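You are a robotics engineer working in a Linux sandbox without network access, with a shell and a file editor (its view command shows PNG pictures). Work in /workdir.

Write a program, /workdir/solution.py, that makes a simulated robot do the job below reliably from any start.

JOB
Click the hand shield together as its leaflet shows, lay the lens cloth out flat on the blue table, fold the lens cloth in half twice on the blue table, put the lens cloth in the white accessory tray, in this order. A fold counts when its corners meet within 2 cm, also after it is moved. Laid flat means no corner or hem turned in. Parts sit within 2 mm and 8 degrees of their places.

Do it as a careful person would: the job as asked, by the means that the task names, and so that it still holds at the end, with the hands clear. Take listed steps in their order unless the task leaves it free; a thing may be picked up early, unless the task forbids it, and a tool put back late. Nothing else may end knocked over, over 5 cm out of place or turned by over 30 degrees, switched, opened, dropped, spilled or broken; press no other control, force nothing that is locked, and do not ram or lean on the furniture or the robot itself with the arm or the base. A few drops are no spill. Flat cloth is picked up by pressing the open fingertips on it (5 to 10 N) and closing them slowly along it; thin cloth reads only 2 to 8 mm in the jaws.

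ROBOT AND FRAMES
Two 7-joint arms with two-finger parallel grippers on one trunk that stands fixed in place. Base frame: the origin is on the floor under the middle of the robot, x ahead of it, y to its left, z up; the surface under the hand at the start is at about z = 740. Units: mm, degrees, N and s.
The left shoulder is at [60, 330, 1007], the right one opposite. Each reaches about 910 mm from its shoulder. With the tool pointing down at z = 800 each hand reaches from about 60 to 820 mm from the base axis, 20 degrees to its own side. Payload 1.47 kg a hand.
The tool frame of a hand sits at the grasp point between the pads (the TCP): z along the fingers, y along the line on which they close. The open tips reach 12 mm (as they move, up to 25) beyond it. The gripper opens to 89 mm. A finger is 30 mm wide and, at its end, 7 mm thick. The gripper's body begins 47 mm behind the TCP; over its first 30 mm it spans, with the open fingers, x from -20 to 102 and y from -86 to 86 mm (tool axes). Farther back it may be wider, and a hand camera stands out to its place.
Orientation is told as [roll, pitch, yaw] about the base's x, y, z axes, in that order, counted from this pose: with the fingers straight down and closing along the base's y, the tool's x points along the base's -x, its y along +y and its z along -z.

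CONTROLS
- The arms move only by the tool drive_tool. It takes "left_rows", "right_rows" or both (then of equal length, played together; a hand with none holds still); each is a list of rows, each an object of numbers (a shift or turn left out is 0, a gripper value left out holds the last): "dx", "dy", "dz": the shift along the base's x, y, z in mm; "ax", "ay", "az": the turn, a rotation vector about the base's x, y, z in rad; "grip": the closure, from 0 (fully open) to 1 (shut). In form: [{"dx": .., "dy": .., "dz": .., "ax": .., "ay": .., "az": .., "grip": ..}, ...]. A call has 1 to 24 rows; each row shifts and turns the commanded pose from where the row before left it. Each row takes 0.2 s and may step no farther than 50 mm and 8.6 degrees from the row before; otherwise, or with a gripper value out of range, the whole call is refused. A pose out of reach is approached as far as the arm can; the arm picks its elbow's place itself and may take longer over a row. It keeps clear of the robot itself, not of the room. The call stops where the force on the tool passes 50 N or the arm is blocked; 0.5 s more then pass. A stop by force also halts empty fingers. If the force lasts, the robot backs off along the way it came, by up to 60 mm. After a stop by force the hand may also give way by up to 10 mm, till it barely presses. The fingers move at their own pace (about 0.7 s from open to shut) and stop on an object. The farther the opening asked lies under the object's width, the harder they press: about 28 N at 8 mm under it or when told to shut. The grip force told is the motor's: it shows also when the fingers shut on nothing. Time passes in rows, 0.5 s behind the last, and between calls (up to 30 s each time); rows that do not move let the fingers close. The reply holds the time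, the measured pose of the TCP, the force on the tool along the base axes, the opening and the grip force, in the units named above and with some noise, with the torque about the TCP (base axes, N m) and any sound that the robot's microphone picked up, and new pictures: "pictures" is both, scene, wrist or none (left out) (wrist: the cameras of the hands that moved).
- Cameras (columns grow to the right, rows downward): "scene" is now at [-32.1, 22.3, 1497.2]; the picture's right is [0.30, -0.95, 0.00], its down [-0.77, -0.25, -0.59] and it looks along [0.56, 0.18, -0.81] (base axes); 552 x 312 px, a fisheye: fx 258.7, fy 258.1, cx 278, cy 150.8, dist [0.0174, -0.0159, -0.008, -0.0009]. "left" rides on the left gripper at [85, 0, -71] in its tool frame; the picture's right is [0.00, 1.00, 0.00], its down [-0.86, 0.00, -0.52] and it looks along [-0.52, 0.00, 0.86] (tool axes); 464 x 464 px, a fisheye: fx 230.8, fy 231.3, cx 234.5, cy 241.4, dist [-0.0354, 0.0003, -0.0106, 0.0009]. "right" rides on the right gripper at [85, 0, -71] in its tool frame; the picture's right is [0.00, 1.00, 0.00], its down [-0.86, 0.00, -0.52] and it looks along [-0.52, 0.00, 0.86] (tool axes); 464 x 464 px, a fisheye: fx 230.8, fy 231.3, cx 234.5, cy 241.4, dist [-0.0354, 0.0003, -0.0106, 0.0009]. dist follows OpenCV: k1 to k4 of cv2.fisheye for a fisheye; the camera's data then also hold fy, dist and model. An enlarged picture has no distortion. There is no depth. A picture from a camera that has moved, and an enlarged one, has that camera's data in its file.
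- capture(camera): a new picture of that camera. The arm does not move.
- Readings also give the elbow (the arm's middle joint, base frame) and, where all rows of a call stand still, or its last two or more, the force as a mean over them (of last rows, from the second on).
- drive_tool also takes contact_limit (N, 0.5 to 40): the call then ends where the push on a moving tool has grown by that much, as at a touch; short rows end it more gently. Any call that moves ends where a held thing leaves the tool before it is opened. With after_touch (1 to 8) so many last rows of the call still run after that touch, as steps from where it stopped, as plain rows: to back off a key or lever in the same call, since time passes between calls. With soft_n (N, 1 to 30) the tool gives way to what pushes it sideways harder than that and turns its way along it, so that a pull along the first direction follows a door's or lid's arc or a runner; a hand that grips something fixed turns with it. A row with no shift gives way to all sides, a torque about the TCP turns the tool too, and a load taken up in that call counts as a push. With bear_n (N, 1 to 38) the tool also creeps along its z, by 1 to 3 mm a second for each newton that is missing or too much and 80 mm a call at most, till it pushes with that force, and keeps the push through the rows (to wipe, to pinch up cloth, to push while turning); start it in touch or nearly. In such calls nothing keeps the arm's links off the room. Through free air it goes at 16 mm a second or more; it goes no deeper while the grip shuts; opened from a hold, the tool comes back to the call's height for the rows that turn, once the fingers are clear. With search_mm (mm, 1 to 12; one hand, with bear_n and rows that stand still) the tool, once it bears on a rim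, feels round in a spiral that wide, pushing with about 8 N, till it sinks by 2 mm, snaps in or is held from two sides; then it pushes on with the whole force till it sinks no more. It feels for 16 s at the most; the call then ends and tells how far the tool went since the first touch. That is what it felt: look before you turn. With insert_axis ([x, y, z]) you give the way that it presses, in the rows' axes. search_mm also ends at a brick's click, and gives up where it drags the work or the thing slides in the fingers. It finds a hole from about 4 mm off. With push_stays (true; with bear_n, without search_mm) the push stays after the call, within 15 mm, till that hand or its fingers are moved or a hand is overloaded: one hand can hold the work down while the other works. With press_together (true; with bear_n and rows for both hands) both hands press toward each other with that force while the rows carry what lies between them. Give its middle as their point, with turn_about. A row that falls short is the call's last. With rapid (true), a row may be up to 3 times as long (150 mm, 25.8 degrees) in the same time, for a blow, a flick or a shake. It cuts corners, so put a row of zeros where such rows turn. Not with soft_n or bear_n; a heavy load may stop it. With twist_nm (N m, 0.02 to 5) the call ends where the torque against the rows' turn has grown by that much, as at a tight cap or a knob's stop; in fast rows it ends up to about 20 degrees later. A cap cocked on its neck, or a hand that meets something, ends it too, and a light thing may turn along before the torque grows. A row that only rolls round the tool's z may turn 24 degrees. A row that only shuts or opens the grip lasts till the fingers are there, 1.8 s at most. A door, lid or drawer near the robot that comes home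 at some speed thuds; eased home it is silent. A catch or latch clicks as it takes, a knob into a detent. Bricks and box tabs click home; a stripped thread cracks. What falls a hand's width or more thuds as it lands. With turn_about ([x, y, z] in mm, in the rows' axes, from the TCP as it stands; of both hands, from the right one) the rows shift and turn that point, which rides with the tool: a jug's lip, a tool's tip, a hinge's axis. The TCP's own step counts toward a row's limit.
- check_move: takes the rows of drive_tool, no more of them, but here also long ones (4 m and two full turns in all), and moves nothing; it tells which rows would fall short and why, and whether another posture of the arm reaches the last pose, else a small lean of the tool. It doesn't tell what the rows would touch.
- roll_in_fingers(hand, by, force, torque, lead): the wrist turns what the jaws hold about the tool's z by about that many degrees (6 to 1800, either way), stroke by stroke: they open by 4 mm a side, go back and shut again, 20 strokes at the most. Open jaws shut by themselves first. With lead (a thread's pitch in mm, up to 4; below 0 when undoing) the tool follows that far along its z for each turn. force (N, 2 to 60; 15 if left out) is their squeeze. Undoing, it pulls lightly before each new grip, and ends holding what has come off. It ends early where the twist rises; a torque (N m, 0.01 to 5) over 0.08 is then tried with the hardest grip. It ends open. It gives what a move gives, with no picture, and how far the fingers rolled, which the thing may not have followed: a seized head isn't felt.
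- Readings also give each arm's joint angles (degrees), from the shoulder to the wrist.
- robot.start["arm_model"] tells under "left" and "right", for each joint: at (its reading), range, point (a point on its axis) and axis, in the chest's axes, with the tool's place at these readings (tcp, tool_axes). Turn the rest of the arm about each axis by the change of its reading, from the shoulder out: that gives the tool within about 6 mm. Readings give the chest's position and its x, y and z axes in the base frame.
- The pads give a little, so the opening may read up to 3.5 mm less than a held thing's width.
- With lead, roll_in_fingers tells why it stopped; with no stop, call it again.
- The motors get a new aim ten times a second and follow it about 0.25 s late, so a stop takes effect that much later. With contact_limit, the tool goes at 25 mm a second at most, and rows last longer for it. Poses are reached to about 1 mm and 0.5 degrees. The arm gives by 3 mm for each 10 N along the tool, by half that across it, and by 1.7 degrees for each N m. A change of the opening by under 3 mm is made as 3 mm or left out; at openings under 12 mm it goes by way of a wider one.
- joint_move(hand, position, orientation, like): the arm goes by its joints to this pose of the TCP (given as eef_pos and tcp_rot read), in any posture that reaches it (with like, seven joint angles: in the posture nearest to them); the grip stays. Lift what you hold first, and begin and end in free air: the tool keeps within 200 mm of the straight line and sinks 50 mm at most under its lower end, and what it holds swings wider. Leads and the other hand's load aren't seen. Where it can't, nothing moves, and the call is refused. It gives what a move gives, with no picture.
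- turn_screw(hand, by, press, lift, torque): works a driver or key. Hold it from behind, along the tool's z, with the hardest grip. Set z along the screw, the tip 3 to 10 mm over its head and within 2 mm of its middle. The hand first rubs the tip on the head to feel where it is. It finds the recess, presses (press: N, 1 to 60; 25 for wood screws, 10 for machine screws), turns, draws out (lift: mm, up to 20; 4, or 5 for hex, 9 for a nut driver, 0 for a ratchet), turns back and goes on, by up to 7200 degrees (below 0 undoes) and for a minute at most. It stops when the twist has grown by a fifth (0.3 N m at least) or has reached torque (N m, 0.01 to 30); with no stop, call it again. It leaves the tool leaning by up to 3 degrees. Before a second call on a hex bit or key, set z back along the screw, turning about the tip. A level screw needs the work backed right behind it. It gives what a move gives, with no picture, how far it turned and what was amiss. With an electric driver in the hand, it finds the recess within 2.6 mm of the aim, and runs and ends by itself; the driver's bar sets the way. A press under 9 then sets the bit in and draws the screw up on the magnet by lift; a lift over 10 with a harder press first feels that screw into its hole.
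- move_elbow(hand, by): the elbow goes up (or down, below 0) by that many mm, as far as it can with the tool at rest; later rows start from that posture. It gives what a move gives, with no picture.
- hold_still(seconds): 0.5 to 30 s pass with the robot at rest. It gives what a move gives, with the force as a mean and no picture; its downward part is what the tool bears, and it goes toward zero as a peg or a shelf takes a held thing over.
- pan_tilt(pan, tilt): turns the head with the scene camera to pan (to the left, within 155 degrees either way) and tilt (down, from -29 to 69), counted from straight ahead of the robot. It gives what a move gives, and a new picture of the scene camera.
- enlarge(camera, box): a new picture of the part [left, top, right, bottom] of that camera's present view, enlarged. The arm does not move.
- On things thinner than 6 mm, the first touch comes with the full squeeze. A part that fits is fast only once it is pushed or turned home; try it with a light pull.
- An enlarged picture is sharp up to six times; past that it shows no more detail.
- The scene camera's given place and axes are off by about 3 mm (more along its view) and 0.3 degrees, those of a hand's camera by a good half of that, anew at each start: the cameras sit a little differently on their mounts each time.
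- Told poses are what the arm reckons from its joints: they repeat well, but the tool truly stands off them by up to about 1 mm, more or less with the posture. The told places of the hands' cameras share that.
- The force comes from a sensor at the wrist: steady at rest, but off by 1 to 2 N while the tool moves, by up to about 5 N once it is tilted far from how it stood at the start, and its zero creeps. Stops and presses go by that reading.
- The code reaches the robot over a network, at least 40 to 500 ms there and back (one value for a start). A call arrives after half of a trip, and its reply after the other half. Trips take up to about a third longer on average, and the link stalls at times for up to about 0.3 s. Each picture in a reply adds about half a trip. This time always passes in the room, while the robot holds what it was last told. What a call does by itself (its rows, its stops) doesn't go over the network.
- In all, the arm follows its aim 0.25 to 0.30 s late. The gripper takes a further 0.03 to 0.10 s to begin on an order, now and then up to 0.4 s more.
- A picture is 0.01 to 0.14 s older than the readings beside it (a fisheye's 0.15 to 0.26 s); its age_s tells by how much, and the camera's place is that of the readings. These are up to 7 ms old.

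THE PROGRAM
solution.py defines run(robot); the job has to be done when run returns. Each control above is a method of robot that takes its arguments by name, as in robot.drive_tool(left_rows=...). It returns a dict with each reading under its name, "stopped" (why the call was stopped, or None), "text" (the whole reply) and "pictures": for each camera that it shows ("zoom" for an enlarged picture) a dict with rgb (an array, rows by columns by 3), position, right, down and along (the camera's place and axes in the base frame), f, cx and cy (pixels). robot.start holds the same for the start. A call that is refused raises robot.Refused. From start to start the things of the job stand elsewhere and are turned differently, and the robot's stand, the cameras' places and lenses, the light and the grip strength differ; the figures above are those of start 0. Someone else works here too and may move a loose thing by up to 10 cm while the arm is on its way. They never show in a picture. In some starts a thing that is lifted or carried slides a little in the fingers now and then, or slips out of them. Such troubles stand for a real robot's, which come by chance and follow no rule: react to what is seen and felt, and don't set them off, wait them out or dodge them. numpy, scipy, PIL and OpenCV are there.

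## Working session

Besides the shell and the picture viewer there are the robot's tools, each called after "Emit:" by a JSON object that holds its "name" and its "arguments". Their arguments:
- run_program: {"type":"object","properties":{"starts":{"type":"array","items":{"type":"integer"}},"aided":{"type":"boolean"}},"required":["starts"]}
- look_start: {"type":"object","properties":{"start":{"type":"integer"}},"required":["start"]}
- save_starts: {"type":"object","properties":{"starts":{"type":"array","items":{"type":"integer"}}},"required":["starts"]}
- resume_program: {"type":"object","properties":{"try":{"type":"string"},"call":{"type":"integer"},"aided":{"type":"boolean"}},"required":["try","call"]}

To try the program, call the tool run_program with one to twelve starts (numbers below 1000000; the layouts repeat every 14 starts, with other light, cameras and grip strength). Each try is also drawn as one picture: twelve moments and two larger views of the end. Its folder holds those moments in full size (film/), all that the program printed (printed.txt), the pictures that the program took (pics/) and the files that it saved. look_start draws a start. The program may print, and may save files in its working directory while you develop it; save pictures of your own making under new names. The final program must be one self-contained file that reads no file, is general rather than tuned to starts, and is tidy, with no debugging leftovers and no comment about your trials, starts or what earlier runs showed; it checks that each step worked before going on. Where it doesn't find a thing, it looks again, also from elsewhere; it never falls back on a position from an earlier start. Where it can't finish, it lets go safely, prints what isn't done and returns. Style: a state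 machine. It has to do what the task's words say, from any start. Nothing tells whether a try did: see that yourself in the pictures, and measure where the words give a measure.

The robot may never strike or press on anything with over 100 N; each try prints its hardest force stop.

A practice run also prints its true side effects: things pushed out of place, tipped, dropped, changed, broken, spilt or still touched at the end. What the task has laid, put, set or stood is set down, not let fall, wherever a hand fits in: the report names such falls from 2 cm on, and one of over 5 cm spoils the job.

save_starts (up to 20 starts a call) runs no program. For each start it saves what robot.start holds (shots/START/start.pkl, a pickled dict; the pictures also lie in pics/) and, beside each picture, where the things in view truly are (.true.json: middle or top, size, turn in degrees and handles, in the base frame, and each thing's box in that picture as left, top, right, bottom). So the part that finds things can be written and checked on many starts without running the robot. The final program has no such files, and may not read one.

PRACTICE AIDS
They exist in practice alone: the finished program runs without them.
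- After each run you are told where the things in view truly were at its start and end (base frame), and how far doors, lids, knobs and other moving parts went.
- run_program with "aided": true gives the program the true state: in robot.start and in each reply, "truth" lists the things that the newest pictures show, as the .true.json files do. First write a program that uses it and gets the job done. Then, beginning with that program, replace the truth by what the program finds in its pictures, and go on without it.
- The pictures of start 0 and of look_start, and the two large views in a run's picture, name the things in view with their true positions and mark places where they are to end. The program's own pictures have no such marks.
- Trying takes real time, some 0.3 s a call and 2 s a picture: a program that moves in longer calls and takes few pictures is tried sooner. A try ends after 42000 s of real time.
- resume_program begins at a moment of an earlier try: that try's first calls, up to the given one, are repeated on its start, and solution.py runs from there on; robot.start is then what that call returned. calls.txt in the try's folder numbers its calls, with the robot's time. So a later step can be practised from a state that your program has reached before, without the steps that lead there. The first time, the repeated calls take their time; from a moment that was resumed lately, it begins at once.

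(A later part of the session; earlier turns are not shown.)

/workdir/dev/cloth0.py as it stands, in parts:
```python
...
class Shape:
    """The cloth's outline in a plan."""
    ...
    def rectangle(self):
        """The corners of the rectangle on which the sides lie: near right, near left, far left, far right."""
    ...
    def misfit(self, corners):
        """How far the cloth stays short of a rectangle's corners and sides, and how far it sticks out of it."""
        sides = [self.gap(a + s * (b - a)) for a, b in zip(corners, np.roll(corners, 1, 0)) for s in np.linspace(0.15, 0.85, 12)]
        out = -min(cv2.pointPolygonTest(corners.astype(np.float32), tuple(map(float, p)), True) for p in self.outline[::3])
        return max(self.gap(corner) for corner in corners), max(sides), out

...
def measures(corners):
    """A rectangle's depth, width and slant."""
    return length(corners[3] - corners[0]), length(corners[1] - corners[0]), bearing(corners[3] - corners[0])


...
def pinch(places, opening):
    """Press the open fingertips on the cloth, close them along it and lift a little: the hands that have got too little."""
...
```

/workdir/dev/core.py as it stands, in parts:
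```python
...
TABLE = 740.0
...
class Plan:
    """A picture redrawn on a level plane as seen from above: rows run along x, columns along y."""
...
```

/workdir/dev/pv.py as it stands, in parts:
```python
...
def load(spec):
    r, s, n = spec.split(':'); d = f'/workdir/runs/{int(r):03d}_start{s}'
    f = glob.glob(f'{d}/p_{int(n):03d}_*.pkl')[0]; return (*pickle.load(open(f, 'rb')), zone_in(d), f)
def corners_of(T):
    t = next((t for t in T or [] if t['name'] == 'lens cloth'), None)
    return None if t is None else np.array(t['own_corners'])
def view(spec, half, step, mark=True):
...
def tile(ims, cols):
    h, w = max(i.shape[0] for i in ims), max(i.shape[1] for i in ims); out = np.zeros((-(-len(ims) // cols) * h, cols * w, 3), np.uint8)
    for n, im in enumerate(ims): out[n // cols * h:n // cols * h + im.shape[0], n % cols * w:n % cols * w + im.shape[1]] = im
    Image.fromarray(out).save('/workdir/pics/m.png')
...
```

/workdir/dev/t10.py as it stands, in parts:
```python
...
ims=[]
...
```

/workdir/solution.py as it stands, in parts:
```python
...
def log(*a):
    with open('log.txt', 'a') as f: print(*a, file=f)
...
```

```bash
cd /workdir/dev; cat > v29.py <<'E'
import json,glob,sys,numpy as np
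rows=[]
for f in sorted(glob.glob('/workdir/runs/%s_*/pinch.jsonl'%sys.argv[1])):
    for l in open(f):
        p=json.loads(l); w=np.radians(p['way']); line=np.array([np.cos(w),np.sin(w),0]); fwd=np.array([line[1],-line[0],0])
        n,fa=(0,3) if p['hand']=='right' else (1,2)
        K,K1,K2,K3,K4=[np.array(p[k]) for k in ('K','K1','K2','K3','K4')]
        if 'pos3' not in p or 'w2' not in p: continue
        L0=(K[fa]-K[n])@fwd; mid=(K1[fa]+K1[n])/2
        d=(np.array(p['pos1'])-mid)@fwd
        dn,df=(K3[n]-K1[n])@fwd,-(K3[fa]-K1[fa])@fwd
        dn2,df2=(K2[n]-K1[n])@fwd,-(K2[fa]-K1[fa])@fwd
        tip=np.array(p['pos3']); ln,lf=np.linalg.norm((K3[n]-tip)[:2]),np.linalg.norm((K3[fa]-tip)[:2])
        dF=np.array(p['F1'])-p['F0']; dT=np.array(p['T1'])-p['T0']
        # point of action along fwd at the tips' level
        r=-(dT@line+23*np.cos(np.radians(p['lean']))*(dF@fwd))/dF[2]
        rows.append((p['opening'],f[-15:-12],p['hand'][0],p['lean'],p['inset'],p['force'],p['roll'],L0,d,dF[2],r,dn2,df2,dn,df,ln,lf,ln-lf,p['w2'],p['w3'],p['g3'],p['dt'],(K4[fa]-K4[n])@fwd,p['extra']))
print('op st  h lean ins F roll   L0     d   Fz  act | dn2 df2 |  dn  df |  ln  lf  asym |  w2  w3  g3  dt  L4 extra')
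for r in sorted(rows): print('%d %s %s %4.0f %2d %2d %5.1f %4.0f %5.1f %4.1f %4.0f | %3.0f %3.0f | %3.0f %3.0f | %3.0f %3.0f %4.0f | %4.1f %3.1f %3.0f %3.1f %4.0f %d'%r)
E
python3 v29.py 039
```

```text
op st  h lean ins F roll   L0     d   Fz  act | dn2 df2 |  dn  df |  ln  lf  asym |  w2  w3  g3  dt  L4 extra
30 112 l    8  7 16   0.1  288  -5.0 15.1   -3 |  18  20 |  15  25 | 121 127   -6 |  2.4 2.1   3 5.9  263 20
30 112 r   38  7  8  -0.5  295  -2.0  7.6    8 |  15  16 |  14  18 | 132 132   -1 |  2.4 2.4   3 5.9  273 6
30 113 l  -12  7  8  -0.9  292   7.9  8.8  -18 |  26   8 |  25  10 | 130 129    1 |  2.4 1.9   4 5.9  270 6
30 113 r   30 14  8   1.3  292  -6.5  9.9  -20 |  29  12 |  27  17 | 113 140  -27 |  1.6 1.6  28 6.0  268 6
30 116 r   30 25 16   0.6  292   6.2 14.7  -23 |  23   8 |  27  10 | 129 135   -6 |  1.2 1.2  28 2.3  255 6
30 119 r   30  7  8   0.1  294   3.3  7.4  -15 |  21  10 |  20  11 | 130 135   -5 |  2.0 2.0   9 6.0  286 20
30 120 r   30 14  4   0.1  290  -2.4  4.3   11 |   9  22 |  12  21 | 130 130   -0 |  2.6 1.9   9 5.8  284 20
30 121 l  -25 14  8  -0.5  289   2.3  7.7  -12 |  17  10 |  18  11 | 131 135   -4 |  2.0 2.0   3 6.0  287 20
30 121 l  -25 25  8   0.7  287  -5.2  3.6   12 |  15  17 |  15  20 | 130 136   -6 |  2.0 2.0   7 6.1  274 6
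35 112 l    0 25  4   0.1  286   2.9  5.1   -6 |  17  12 |  19  13 | 127 128   -1 |  2.1 2.1  28 5.9  287 6
35 114 l  -25  7  8  -0.8  295   0.5  7.0   14 |  20  13 |  16  18 | 130 132   -2 |  2.1 2.1  24 5.8  285 6
35 115 l  -25  7  8   0.9  292  -3.4  9.5   -8 |  11  22 |  11  23 | 132 128    4 |  6.3 2.1  28 5.8  286 20
35 119 r   30 14  4  -0.1  295   1.9  5.4  -22 |  17  12 |  18  13 | 132 136   -3 |  2.0 2.0  28 6.0  286 20
35 119 r   30 14  8  -1.2  296  -4.9  7.6   16 | -14  15 | -13  14 | 154 141   13 |  0.0 0.0  22 2.9  294 20
35 120 r   30 14  4   0.8  284   2.3  1.0  -56 |  12  14 |  15  14 | 132 128    4 |  2.6 1.9   5 5.8  282 20
40 112 l  -12 25  8  -0.9  288  -5.2  8.1   -4 |  13  16 |   9  20 | 133 135   -2 |  2.4 2.1   4 5.9  288 6
40 114 r   45 14  8  -1.0  291   0.3  7.6  -26 |  15  18 |  16  16 | 132 132    0 |  2.3 2.1   6 5.8  275 6
40 115 l    8 25  8  -0.2  286  -1.8  3.3  -19 |  16  16 |  13  19 | 128 129   -1 |  2.4 2.4   9 5.8  275 6
40 115 r   42 14  8  -0.5  283   3.6  4.9   22 |  14  12 |  12  12 | 133 131    2 |  1.5 1.5  28 1.9  289 20
40 115 r   48 25  4   1.2  293   2.7  5.0  -26 |  15  18 |  15  18 | 136 131    5 |  1.5 1.5  28 5.8  282 20
40 116 r   30 14  8   1.2  289   6.7  6.5  -24 |  22   4 |  22   6 | 130 133   -3 |  1.7 1.7  28 6.0  269 20
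40 118 r   45 25  4  -1.1  293   1.0  2.5   14 |  24  15 |  22  17 | 130 134   -4 |  1.5 1.5  28 2.8  283 6
40 120 r   30  7  8   0.8  275  -1.3  7.1    5 |   6  10 |   7  11 | 128 131   -2 |  1.9 1.9   4 5.8  275 20
40 121 r   38 14  8  -0.4  296  -5.9  3.5   -3 |  13  18 |  11  21 | 132 137   -5 |  2.0 2.0  28 6.1  286 6
45 115 l    0 25  8  -1.1  288   2.8  7.4   17 |  16  14 |  14  16 | 131 128    4 |  2.4 2.4   7 5.8  286 6
45 115 l    8 25  8   1.0  283   6.0  8.6  -24 |  19   6 |  18   7 | 130 129    1 |  2.1 2.1  28 1.9  264 20
45 118 r   44 25  4  -0.5  292  -3.2  2.9   19 |  10  20 |  10  21 | 135 133    2 |  1.5 1.5  26 5.8  277 6
45 120 l  -12 25  8  -0.2  289   2.1  8.5   -6 |  24  15 |  20  17 | 133 133   -0 |  1.9 1.9  28 5.8  286 20
45 120 l    8 14  4  -0.3  269   8.1  3.4   23 |  11  13 |  11  15 | 131 112   19 |  1.6 1.6  28 5.8  285 20
45 120 r   30  7  8   1.3  275   5.2  4.7  -36 |  22   4 |  20   3 | 123 131   -8 |  1.9 1.6  27 5.9  250 6
45 121 r   41  7  8   0.5  298  -0.2  6.2  -24 |  18  21 |  15  21 | 134 132    3 |  2.0 2.0  28 6.0  296 20
50 112 r   39  7  8   0.3  294   0.5  6.8  -34 |  25  33 |  25  34 | 124 116    8 |  3.1 2.4   4 5.9  253 6
50 115 l  -12 14  8  -1.0  286  -3.2  4.9   18 |  22  20 |  21  22 | 121 128   -6 |  2.4 2.4   6 5.8  288 20
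50 115 r   40 25  8   0.8  292  -7.3  7.3  -28 |  19  28 |  19  26 | 124 135  -11 |  2.4 2.1   9 5.8  287 20
50 116 l    8 25 16  -0.0  291 -10.2 17.1  -11 |  27  23 |  26  30 | 104 130  -26 |  3.2 2.0  28 2.3  271 6
50 116 r   30  7  8  -0.2  292  -4.3  7.3  -12 |  15  16 |   9  20 | 132 132   -0 |  3.2 2.3   3 6.1  284 6
50 120 l    8 25  8  -0.0  286  -0.1  8.5  -18 |  27  18 |  24  19 | 118 126   -9 |  2.6 2.6   4 5.9  281 6
58 112 l    0  7  8  -0.1  289   5.8  8.3    1 |  30  24 |  26  26 | 122 114    9 |  3.1 2.1  28 5.9  269 6
58 112 r   37  7 16   1.1  295  -4.4 11.8  -12 |  23  28 |  21  32 | 117 119   -3 |  5.9 2.1  28 5.9  274 20
58 112 r   40 14  8  -0.5  293  -7.3  8.2   -5 |  29  30 |  29  29 | 113 129  -16 |  2.4 2.4   7 5.8  264 20
58 115 l    0 25  4   0.7  290   4.9  3.6  -28 |  30  22 |  27  23 | 123 118    5 |  2.7 2.1  28 5.8  254 20
58 115 r   32  7  8   0.1  283  -1.7  7.8  -29 |  25  14 |  23  16 | 117 130  -13 |  2.1 2.1  28 5.8  287 6
58 115 r   47 25  8   1.0  292   4.0  7.6  -29 |  39  15 |  34  17 | 121 132  -11 |  3.3 2.1  11 5.8  292 20
58 118 l    0 25  4   0.4  280   1.7  4.9  -39 |  24  22 |  24  25 | 118 115    3 | 10.8 10.4  28 2.8  263 6
58 118 r   42 25  8   1.1  293 -10.2  5.8  -26 |  28  27 |  33  27 | 109 135  -26 |  2.9 2.5   6 5.8  270 6
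58 119 l  -12 14  4  -0.0  292   1.1  4.6    6 |  35  27 |  33  32 | 118 120   -1 |  2.3 2.3   4 6.0  260 20
58 120 l    0 14  4   0.2  287  -9.1  3.4  -51 |  47  26 |  45  29 |  90 126  -35 |  2.9 2.9   6 5.8  269 20
68 112 l  -12 14  8  -0.2  288  -1.2  8.1  -21 |  31  32 |  30  35 | 115 114    1 |  2.1 2.1  28 5.8  279 20
68 112 r   47 25  4  -1.2  294   4.8  4.7   26 |  41  32 |  40  46 | 120 111    9 |  3.8 2.1  28 5.9  241 6
68 113 l  -25 14  8   0.8  282   2.8  8.0  -12 |  42  24 |  34  23 | 115 119   -4 |  6.7 1.9  28 6.0  258 6
68 113 r   30 14  8  -0.3  298   9.0  8.7  -18 |  35  35 |  18  39 | 139 108   31 |  1.9 1.9  28 5.9  281 6
68 115 r   37 14  8  -0.4  287   4.4  5.8   -6 |  29  28 |  31  25 | 120 119    1 |  3.3 2.7   5 5.8  283 6
68 116 l  -25  7  8  -0.7  291  -5.4  7.4   -6 |  36  36 |  44  40 |  98 118  -21 |  3.5 2.9   4 6.0  267 20
68 116 l    0 14  8   0.8  291  -1.9  8.6  -30 |  35  27 |  47  30 |  97 118  -21 |  5.5 2.0  28 6.1  258 6
68 118 l    0  7  8   1.0  278 -10.3  8.8  -32 |  28  31 |  25  35 | 103 114  -11 |  2.5 2.1   3 5.8  245 6
68 118 l    8 25  4  -0.2  277  -0.8  5.1   18 |  34  24 |  32  27 | 107 116   -9 |  2.9 2.9   8 5.8  258 6
68 119 l  -12 14  8  -0.3  294   4.8  8.7  -12 |  35  30 |  35  37 | 119 113    6 |  4.0 2.0  28 6.0  253 20
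68 119 l  -12 25  8  -0.9  294   2.0  7.8   -3 |  48  45 |  46  51 | 116 112    4 |  2.0 2.0  28 2.9  239 20
68 120 l  -12 25 16  -0.7  285  -5.7 12.8    4 |  31  30 |  27  33 | 109 125  -17 |  2.6 2.6  28 5.8  239 20
68 120 r   30  7 16  -0.4  282   1.3 11.2    0 |  42  22 |  40  29 | 107 112   -6 |  3.2 2.9   3 5.8  261 20
```

```bash
cd /workdir/dev; cat > sv2.py <<'E'
# surveys of a run: sv2.py run start[:from-to] ...   (plan views with truth corners)
from pv import *
run=int(sys.argv[1]); ims=[]
for a in sys.argv[2:]:
    st,_,rng=a.partition(':'); lo,hi=map(float,rng.split('-')) if rng else (0,1e9)
    L=[l for l in open(f'/workdir/runs/{run:03d}_start{st}/log.txt') if not l.startswith('t')]
    for i,l in enumerate(L):
        if l.startswith('  shape') and lo<=float(l.split()[1][1:])<=hi:
            n=int(L[i-1].split()[1][:3]); nxt=next((x.split()[1] for x in L[i:] if x.startswith('==')),'')
            im=view(f'{run}:{st}:{n}@160,170',195,1.3); cv2.putText(im,l.split()[1]+' > '+nxt[:6],(3,30),0,0.45,(0,0,0),1); ims.append(im)
tile(ims,6 if len(ims)>20 else 5)
E
python3 sv2.py 39 114:120-230 117:240-520 123:120-380
```

```text
(no output)
```

View /workdir/pics/m.png

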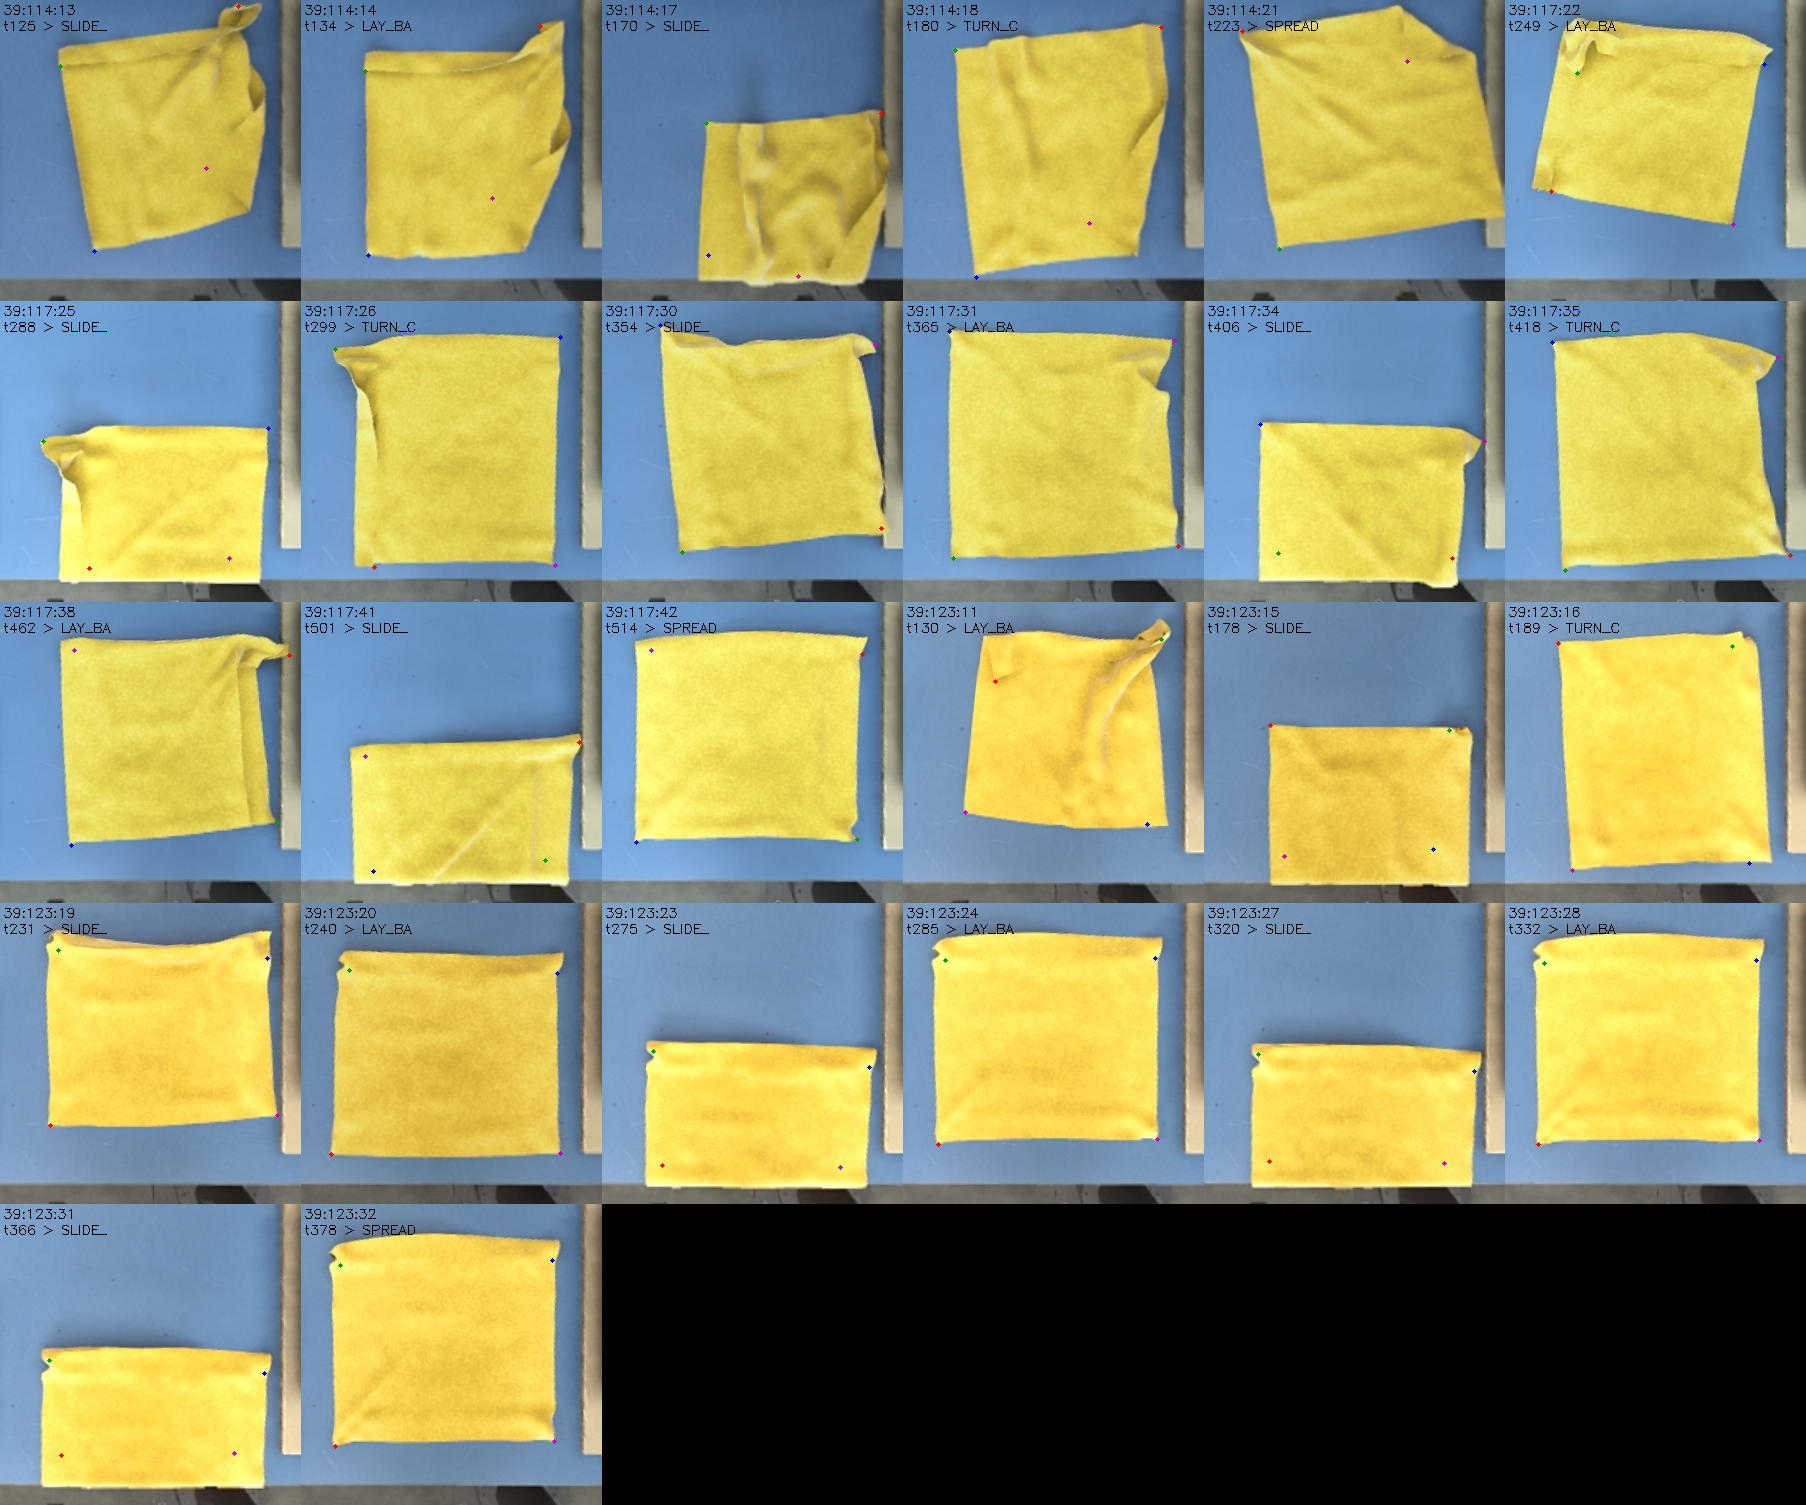

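```bash
cd /workdir/dev; cat > v30.py <<'E'
from pv import *
import re
ims=[]
for d in sorted(glob.glob('/workdir/runs/03[89]_start*')):
    run,st=int(d.split('/')[-1][:3]),int(d.split('start')[-1])
    L=[l for l in open(d+'/log.txt') if not l.startswith('t')]
    for i,l in enumerate(L):
        m=re.search(r'size \[ *([\d.]+) +([\d.]+).*misfit \[ *([-\d.]+) +([-\d.]+) +([-\d.]+)',l)
        if l.startswith('  shape') and m and float(m[1])>288 and float(m[2])>282:
            n=int(L[i-1].split()[1][:3]); pic,pos,axes,op,T,o,f=load(f'{run}:{st}:{n}')
            plan=Plan(pic,o+[170,195],235,TABLE+2); s=Shape(plan,(plan.y>o[1]-25)&(plan.x>o[0]-25)); R=s.rectangle()
            k=corners_of(T); K=np.array([k[np.argmin(np.linalg.norm(k[:,:2]-r,axis=1))] for r in R]); mis=s.misfit(R)
            e=R-K[:,:2]; t=[x for x in T if x['name']=='lens cloth'][0]
            print(run,st,n,'mis',np.round(mis),'size',np.round(measures(R)[:2]),'du',np.round(e[:,0]),'dv',np.round(e[:,1]),'z',K[:,2]-740,'mid R %.1f L %.1f'%((e[0,0]+e[3,0])/2,(e[1,0]+e[2,0])/2),t['lies_open'])
            if 8.5<max(mis)<18 and len(ims)<15: ims.append(view(f'{run}:{st}:{n}@165,180',175,1.0))
tile(ims,5)
E
python3 v30.py
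```

```text
38 100 39 mis [7. 5. 5.] size [298. 290.] du [ 3. -5. 10.  9.] dv [ 2.  7. -2.  2.] z [ 5. 16. 11.  1.] mid R 6.1 L 2.6 0.98
38 101 17 mis [9. 5. 3.] size [299. 293.] du [4. 2. 6. 9.] dv [-4.  3. -2. -5.] z [1. 1. 1. 1.] mid R 6.6 L 4.1 0.99
38 101 21 mis [8. 4. 4.] size [299. 293.] du [0. 3. 8. 8.] dv [-1.  2. -3. -6.] z [8. 1. 1. 1.] mid R 4.0 L 5.5 0.98
38 101 46 mis [7. 4. 5.] size [298. 289.] du [ 3.  5.  9. 13.] dv [-4.  5. -3.  2.] z [1. 1. 6. 5.] mid R 7.6 L 7.0 0.98
38 102 24 mis [7. 3. 7.] size [290. 291.] du [-8. -7. -4. -6.] dv [-3. -3.  3. -8.] z [9. 1. 5. 1.] mid R -7.3 L -5.7 0.96
38 104 31 mis [7. 3. 5.] size [297. 288.] du [3. 1. 5. 8.] dv [ 0. -0.  5.  4.] z [2. 1. 1. 5.] mid R 5.4 L 3.2 0.97
38 106 20 mis [4. 3. 4.] size [297. 292.] du [-0.  2.  4.  2.] dv [-5.  3. -0.  2.] z [4. 1. 1. 5.] mid R 0.9 L 3.3 0.99
38 106 41 mis [24. 12.  6.] size [296. 287.] du [ 2. -1.  7. 40.] dv [-2. -1. -2. -4.] z [ 4. 11.  3.  1.] mid R 20.8 L 3.3 0.96
38 108 16 mis [7. 4. 5.] size [296. 291.] du [3. 3. 8. 4.] dv [-3.  0. -4. -2.] z [1. 9. 1. 1.] mid R 3.5 L 5.5 0.99
38 111 13 mis [36. 24.  7.] size [289. 294.] du [-11.   6.   3.  71.] dv [  7.   9.   2. -26.] z [1. 1. 1. 1.] mid R 30.0 L 4.1 0.93
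38 111 28 mis [12.  9. 13.] size [291. 286.] du [ -5. -12.  -4.  -3.] dv [ 4. -2. 19. -2.] z [1. 1. 6. 1.] mid R -4.2 L -8.2 0.96
38 111 32 mis [19.  5.  4.] size [296. 286.] du [-0.  4.  8. 35.] dv [-2.  3.  0. -6.] z [1. 1. 1. 1.] mid R 17.6 L 6.0 0.96
38 111 33 mis [16.  5.  6.] size [289. 293.] du [ 1.  7.  4. 26.] dv [-5.  6.  2. -3.] z [1. 1. 1. 1.] mid R 13.6 L 5.3 0.97
39 112 21 mis [6. 4. 5.] size [296. 290.] du [ 5. -2.  8.  7.] dv [-2.  3.  6.  7.] z [ 2.  9. 18.  1.] mid R 6.0 L 2.7 0.97
39 112 26 mis [5. 3. 4.] size [298. 291.] du [ 2. -1.  8.  7.] dv [-0.  5.  6.  5.] z [ 1.  9. 18.  1.] mid R 4.4 L 3.5 0.96
39 112 31 mis [5. 3. 4.] size [297. 292.] du [4. 0. 8. 6.] dv [-0.  4.  5.  4.] z [ 1.  8. 18.  1.] mid R 5.3 L 4.3 0.99
39 112 36 mis [6. 4. 4.] size [297. 290.] du [ 5. -0.  9.  8.] dv [1. 4. 5. 5.] z [ 1.  7. 14.  1.] mid R 6.4 L 4.4 0.99
39 112 41 mis [5. 3. 3.] size [296. 290.] du [ 5. -0.  8.  7.] dv [1. 4. 5. 6.] z [ 1.  9. 14.  1.] mid R 5.8 L 3.8 0.98
39 113 16 mis [7. 5. 3.] size [297. 291.] du [4. 3. 8. 3.] dv [-2. -0. -3. -0.] z [1. 1. 2. 1.] mid R 3.3 L 5.2 0.98
39 113 21 mis [7. 4. 5.] size [296. 289.] du [5. 2. 8. 6.] dv [-3. -2. -2.  2.] z [1. 2. 2. 1.] mid R 5.3 L 4.9 0.97
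39 113 27 mis [15.  5.  4.] size [297. 290.] du [ 5.  3. 24.  7.] dv [-3. -1. 14. -0.] z [1. 1. 1. 1.] mid R 6.1 L 13.1 0.96
39 114 21 mis [67. 34.  9.] size [289. 302.] du [-0. -4.  1. 88.] dv [-10.   0.   3. -84.] z [18.  1. 12.  5.] mid R 43.9 L -1.6 0.91
39 114 53 mis [6. 4. 2.] size [296. 293.] du [1. 3. 4. 6.] dv [-9.  0. -1. -8.] z [ 1.  1.  1. 16.] mid R 3.3 L 3.2 0.96
39 115 28 mis [6. 3. 5.] size [295. 290.] du [4. 4. 7. 7.] dv [-4. -0.  3.  3.] z [ 7.  5. 15.  1.] mid R 5.8 L 5.8 0.98
39 115 36 mis [5. 2. 5.] size [295. 290.] du [3. 3. 8. 5.] dv [-2. -1.  3.  3.] z [ 3.  7. 14.  2.] mid R 4.3 L 5.7 0.98
39 115 41 mis [49. 26. 10.] size [296. 285.] du [-2. 10. 69.  1.] dv [ 7.  1. 19. -6.] z [ 3.  6. 13.  2.] mid R -0.8 L 39.2 0.92
39 116 20 mis [7. 4. 5.] size [297. 291.] du [0. 3. 9. 6.] dv [-3.  1. -4. -1.] z [1. 3. 1. 2.] mid R 3.0 L 5.9 0.98
39 116 26 mis [9. 5. 6.] size [296. 288.] du [ 4.  5.  9. 10.] dv [-2.  4. -4.  1.] z [11.  7.  2.  1.] mid R 6.6 L 7.0 0.96
39 116 30 mis [8. 4. 7.] size [295. 291.] du [4. 4. 8. 8.] dv [-5.  1. -4. -1.] z [9. 1. 2. 1.] mid R 6.0 L 6.3 0.96
39 116 35 mis [9. 4. 4.] size [295. 290.] du [2. 2. 7. 8.] dv [-5.  3. -4.  1.] z [7. 2. 3. 1.] mid R 5.1 L 4.5 0.96
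39 116 40 mis [9. 5. 5.] size [296. 288.] du [ 0.  3.  8. 10.] dv [-4.  2. -3.  2.] z [10.  2.  3.  1.] mid R 5.1 L 5.5 0.97
39 117 31 mis [13. 10.  9.] size [290. 287.] du [-7. -4. -5. 15.] dv [6. 2. 5. 8.] z [1. 7. 6. 4.] mid R 4.0 L -4.4 0.94
39 118 19 mis [6. 7. 3.] size [298. 290.] du [  2. -10.   9.   8.] dv [-5.  9.  1.  2.] z [ 2. 19. 10.  3.] mid R 5.0 L -0.5 0.97
39 118 24 mis [7. 7. 6.] size [297. 288.] du [  6. -10.   9.  10.] dv [-6.  6. -1.  4.] z [ 2. 17.  7.  2.] mid R 7.8 L -0.3 0.95
39 118 29 mis [9. 7. 5.] size [298. 287.] du [ 5. -9. 11. 10.] dv [-4.  4. -2.  4.] z [ 2. 18.  7.  2.] mid R 7.5 L 0.9 0.95
39 118 34 mis [9. 7. 5.] size [298. 287.] du [ 5. -6. 11. 10.] dv [-6.  1. -3.  3.] z [ 2. 17.  8.  3.] mid R 7.2 L 2.5 0.96
39 118 38 mis [10.  8.  6.] size [297. 286.] du [ 5. -8. 12. 10.] dv [-4.  3. -3.  5.] z [ 2. 18.  7.  2.] mid R 7.4 L 2.2 0.96
39 118 42 mis [10.  7.  5.] size [298. 287.] du [ 5. -9. 11. 10.] dv [-5.  2. -3.  4.] z [ 2. 18.  7.  3.] mid R 7.3 L 1.1 0.95
39 119 20 mis [5. 3. 4.] size [297. 289.] du [3. 3. 5. 4.] dv [-3.  2. -4.  2.] z [1. 1. 3. 1.] mid R 3.3 L 3.9 0.99
39 119 25 mis [5. 3. 3.] size [297. 291.] du [-1.  2.  5.  2.] dv [-7.  0. -3.  1.] z [1. 1. 3. 1.] mid R 0.7 L 3.0 0.99
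39 119 30 mis [5. 2. 2.] size [298. 293.] du [-2. -0.  6.  2.] dv [-3.  0. -2. -0.] z [1. 2. 3. 1.] mid R -0.1 L 2.8 0.99
39 120 21 mis [6. 5. 6.] size [289. 291.] du [-4. -3.  1.  1.] dv [6. 2. 7. 5.] z [1. 2. 8. 1.] mid R -1.2 L -1.1 0.95
39 120 28 mis [9. 3. 5.] size [295. 289.] du [4. 1. 8. 9.] dv [-1. -1.  0.  7.] z [1. 2. 3. 1.] mid R 6.6 L 4.6 0.97
39 121 18 mis [4. 2. 3.] size [297. 292.] du [ 1. -5.  3. -0.] dv [-4.  3. -2. -2.] z [ 1. 16.  5.  1.] mid R 0.4 L -0.6 0.98
39 121 29 mis [11. 12.  9.] size [289. 290.] du [-15.  -3.  -9.   9.] dv [-5. -1.  3. -3.] z [19.  6.  5.  1.] mid R -3.2 L -5.9 0.95
39 121 33 mis [11.  4.  4.] size [296. 288.] du [-0.  2.  3. 11.] dv [-3. -3. -4.  4.] z [1. 1. 5. 1.] mid R 5.0 L 2.6 0.96
39 121 37 mis [11.  4.  4.] size [297. 288.] du [ 1.  1.  4. 11.] dv [-4.  0. -4.  4.] z [1. 1. 5. 2.] mid R 5.8 L 2.4 0.96
39 121 41 mis [10.  4.  3.] size [297. 291.] du [-2. -0.  4. 11.] dv [-2. -0. -2.  2.] z [1. 1. 5. 2.] mid R 4.5 L 2.0 0.97
```

View /workdir/pics/m.png

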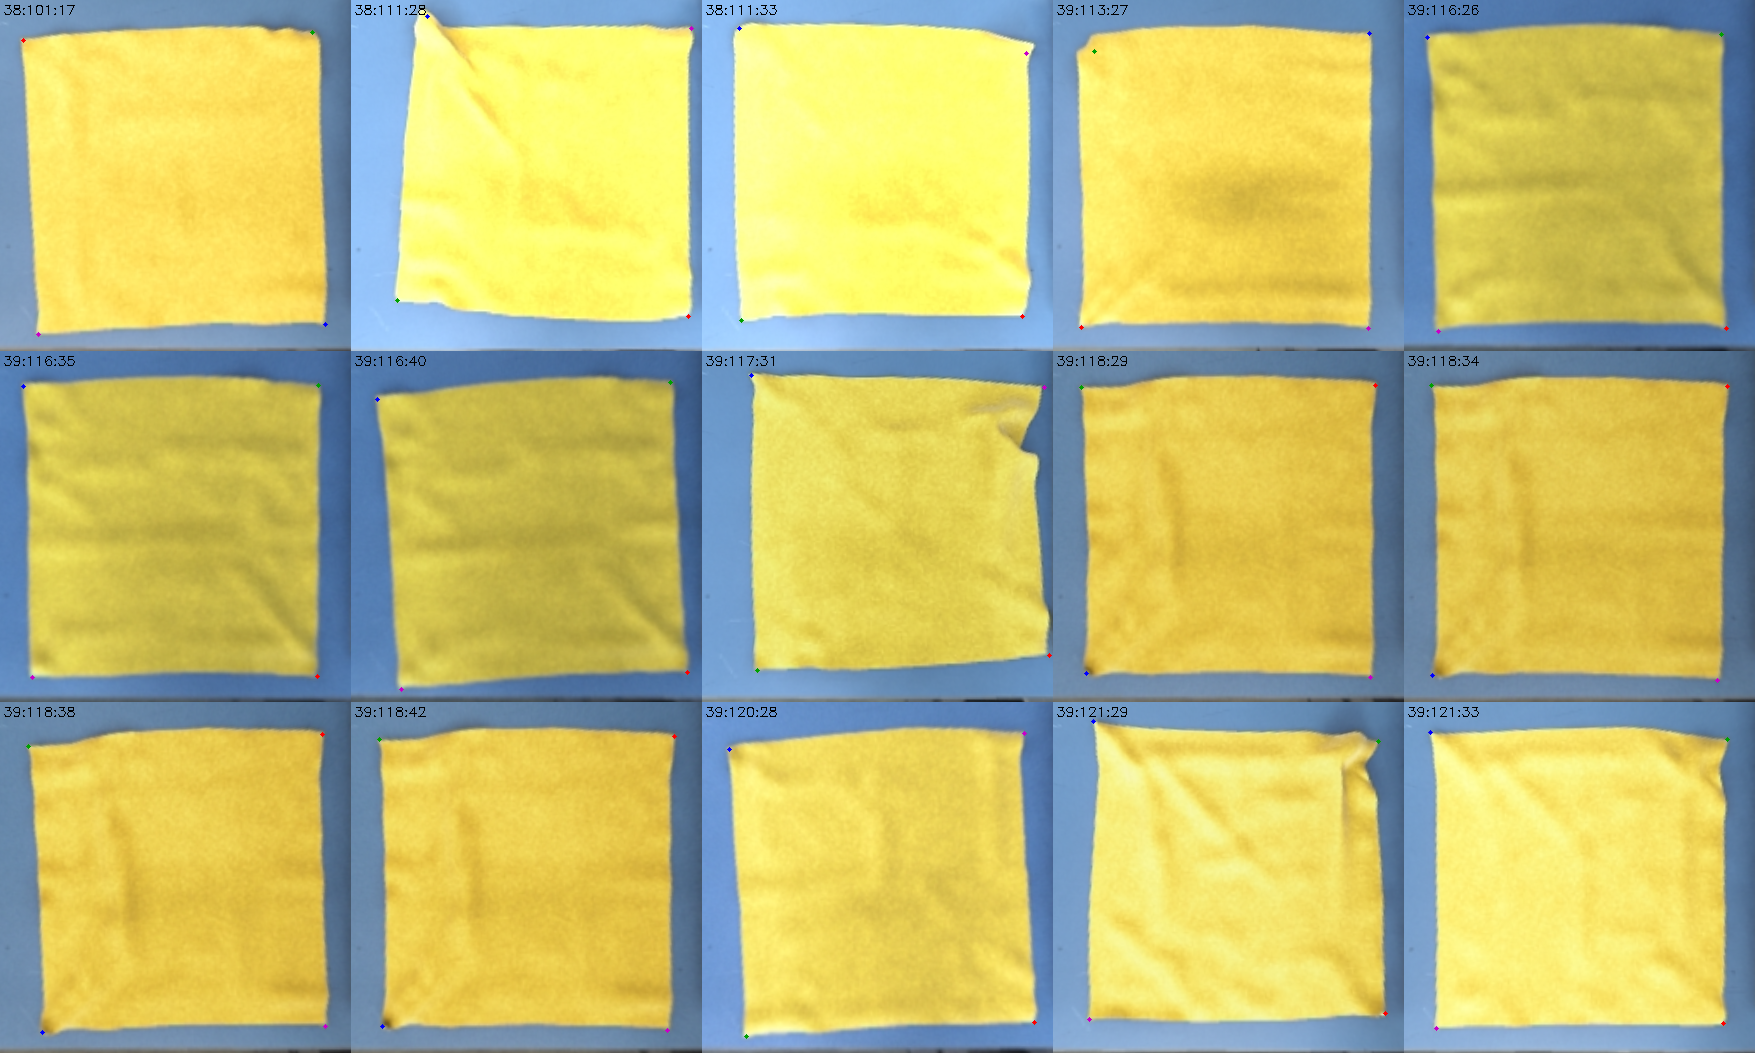

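```bash
cd /workdir/dev; cat > v31.py <<'E'
from pv import *
ims=[]
for d in sorted(glob.glob('/workdir/runs/%03d_start*'%int(sys.argv[1]))):
    run,st=int(d.split('/')[-1][:3]),int(d.split('start')[-1])
    L=[l for l in open(d+'/log.txt') if not l.startswith('t')]
    for i,l in enumerate(L):
        if l.startswith('!!') and any(k in l for k in sys.argv[2:]):
            j=max(k for k in range(i) if L[k].startswith('== SPREAD'))
            pics=[int(x.split()[1][:3]) for x in L[j:i] if x.startswith('  pic')]; n0=[int(x.split()[1][:3]) for x in L[:j] if x.startswith('  pic')][-1]
            print(st,l.strip()[:30],len(pics),[x.strip() for x in L[j:i] if 'pinch' in x], [x for x in L[j:i] if x.startswith('  pic')][-1].split('cloth')[1][:60])
            im=view(f'{run}:{st}:{n0}@170,150',190,1.3); m=re.search(r'l\[ *(\d+) +(\d+)',[x for x in L[j:i] if 'pinch' in x][0])
            cv2.circle(im,(int(146-(int(m[2])-150)/1.3),int(146-(int(m[1])-170)/1.3)),9,(255,0,0),2)
            ims+=[im,view(f'{run}:{st}:{pics[-1]}@170,150' if 'still' in l else f'{run}:{st}:{pics[-1]}@raw',190,1.3)]
tile(ims[:36],6)
E
python3 v31.py 39 "no corner" "more than" "still doub"
```

```text
114 !! no corner trails within rea 2 ['pinch 42 l[ 46 178]=2.1']  [[31,83,19],[210,75,70],[78,121,18],[136,47,1]] top 111 ope
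114 !! more than one corner trails 4 ['pinch 42 l[ 75 101]=3.2', 'pinch 45 r[66 80]=8.5']  [[228,114,140],[238,123,3],[33,70,4],[151,149,11]] top 152 
115 !! the cloth is still doubled 6 ['pinch 42 l[226 242]=2.1', 'pinch 45 r[ 73 130]=2.1']  [[267,304,1],[239,88,1],[278,39,28],[279,104,11]] top 58 op
116 !! no corner trails within rea 1 ['pinch 42 l[150  46]=3.2']  [[184,72,1],[35,41,1],[166,85,37],[157,116,50]] top 87 open
117 !! no corner trails within rea 2 ['pinch 42 l[170  74]=2.7']  [[62,91,1],[83,41,12],[209,128,88],[265,66,112]] top 124 op
117 !! more than one corner trails 5 ['pinch 42 l[285 143]=2.0', 'pinch 45 r[117  72]=3.1']  [[71,40,1],[166,156,3],[253,138,209],[273,124,43]] top 209 
118 !! no corner trails within rea 1 ['pinch 42 l[128  69]=3.2']  [[201,59,1],[46,46,1],[198,104,51],[209,52,26]] top 94 open
119 !! no corner trails within rea 2 ['pinch 42 l[196  38]=2.3']  [[41,116,1],[85,10,1],[211,127,82],[254,103,126]] top 133 o
120 !! more than one corner trails 7 ['pinch 42 l[257 317]=1.9', 'pinch 45 r[ 70 152]=0.0', 'pinch 50 r[ 80 160]=2.9']  [[48,159,9],[186,134,1],[310,138,211],[206,102,1]] top 221 
120 !! the cloth is still doubled 5 ['pinch 42 l[ 50 156]=3.2', 'pinch 45 r[ 69 100]=1.9']  [[292,291,1],[233,82,23],[273,36,44],[250,95,25]] top 58 op
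121 !! no corner trails within rea 4 ['pinch 42 l[  8 241]=1.6']  [[270,32,1],[59,147,7],[215,144,1],[248,160,158]] top 178 o
122 !! the cloth is still doubled 4 ['pinch 42 l[258 277]=2.5', 'pinch 45 r[ 48 120]=1.9']  [[321,226,15],[311,216,15],[189,123,1],[286,42,28]] top 68 
122 !! the cloth is still doubled 5 ['pinch 42 l[282 250]=1.9', 'pinch 45 r[72 69]=1.9']  [[249,230,18],[241,190,1],[286,29,32],[240,35,2]] top 66 op
122 !! no corner trails within rea 2 ['pinch 42 l[269 273]=3.1']  [[255,64,14],[76,130,5],[49,57,1],[261,85,34]] top 117 open
123 !! more than one corner trails 5 ['pinch 42 l[149 198]=1.9', 'pinch 45 r[ 57 107]=7.7']  [[148,185,1],[28,111,12],[168,53,3],[254,126,174]] top 179 
```

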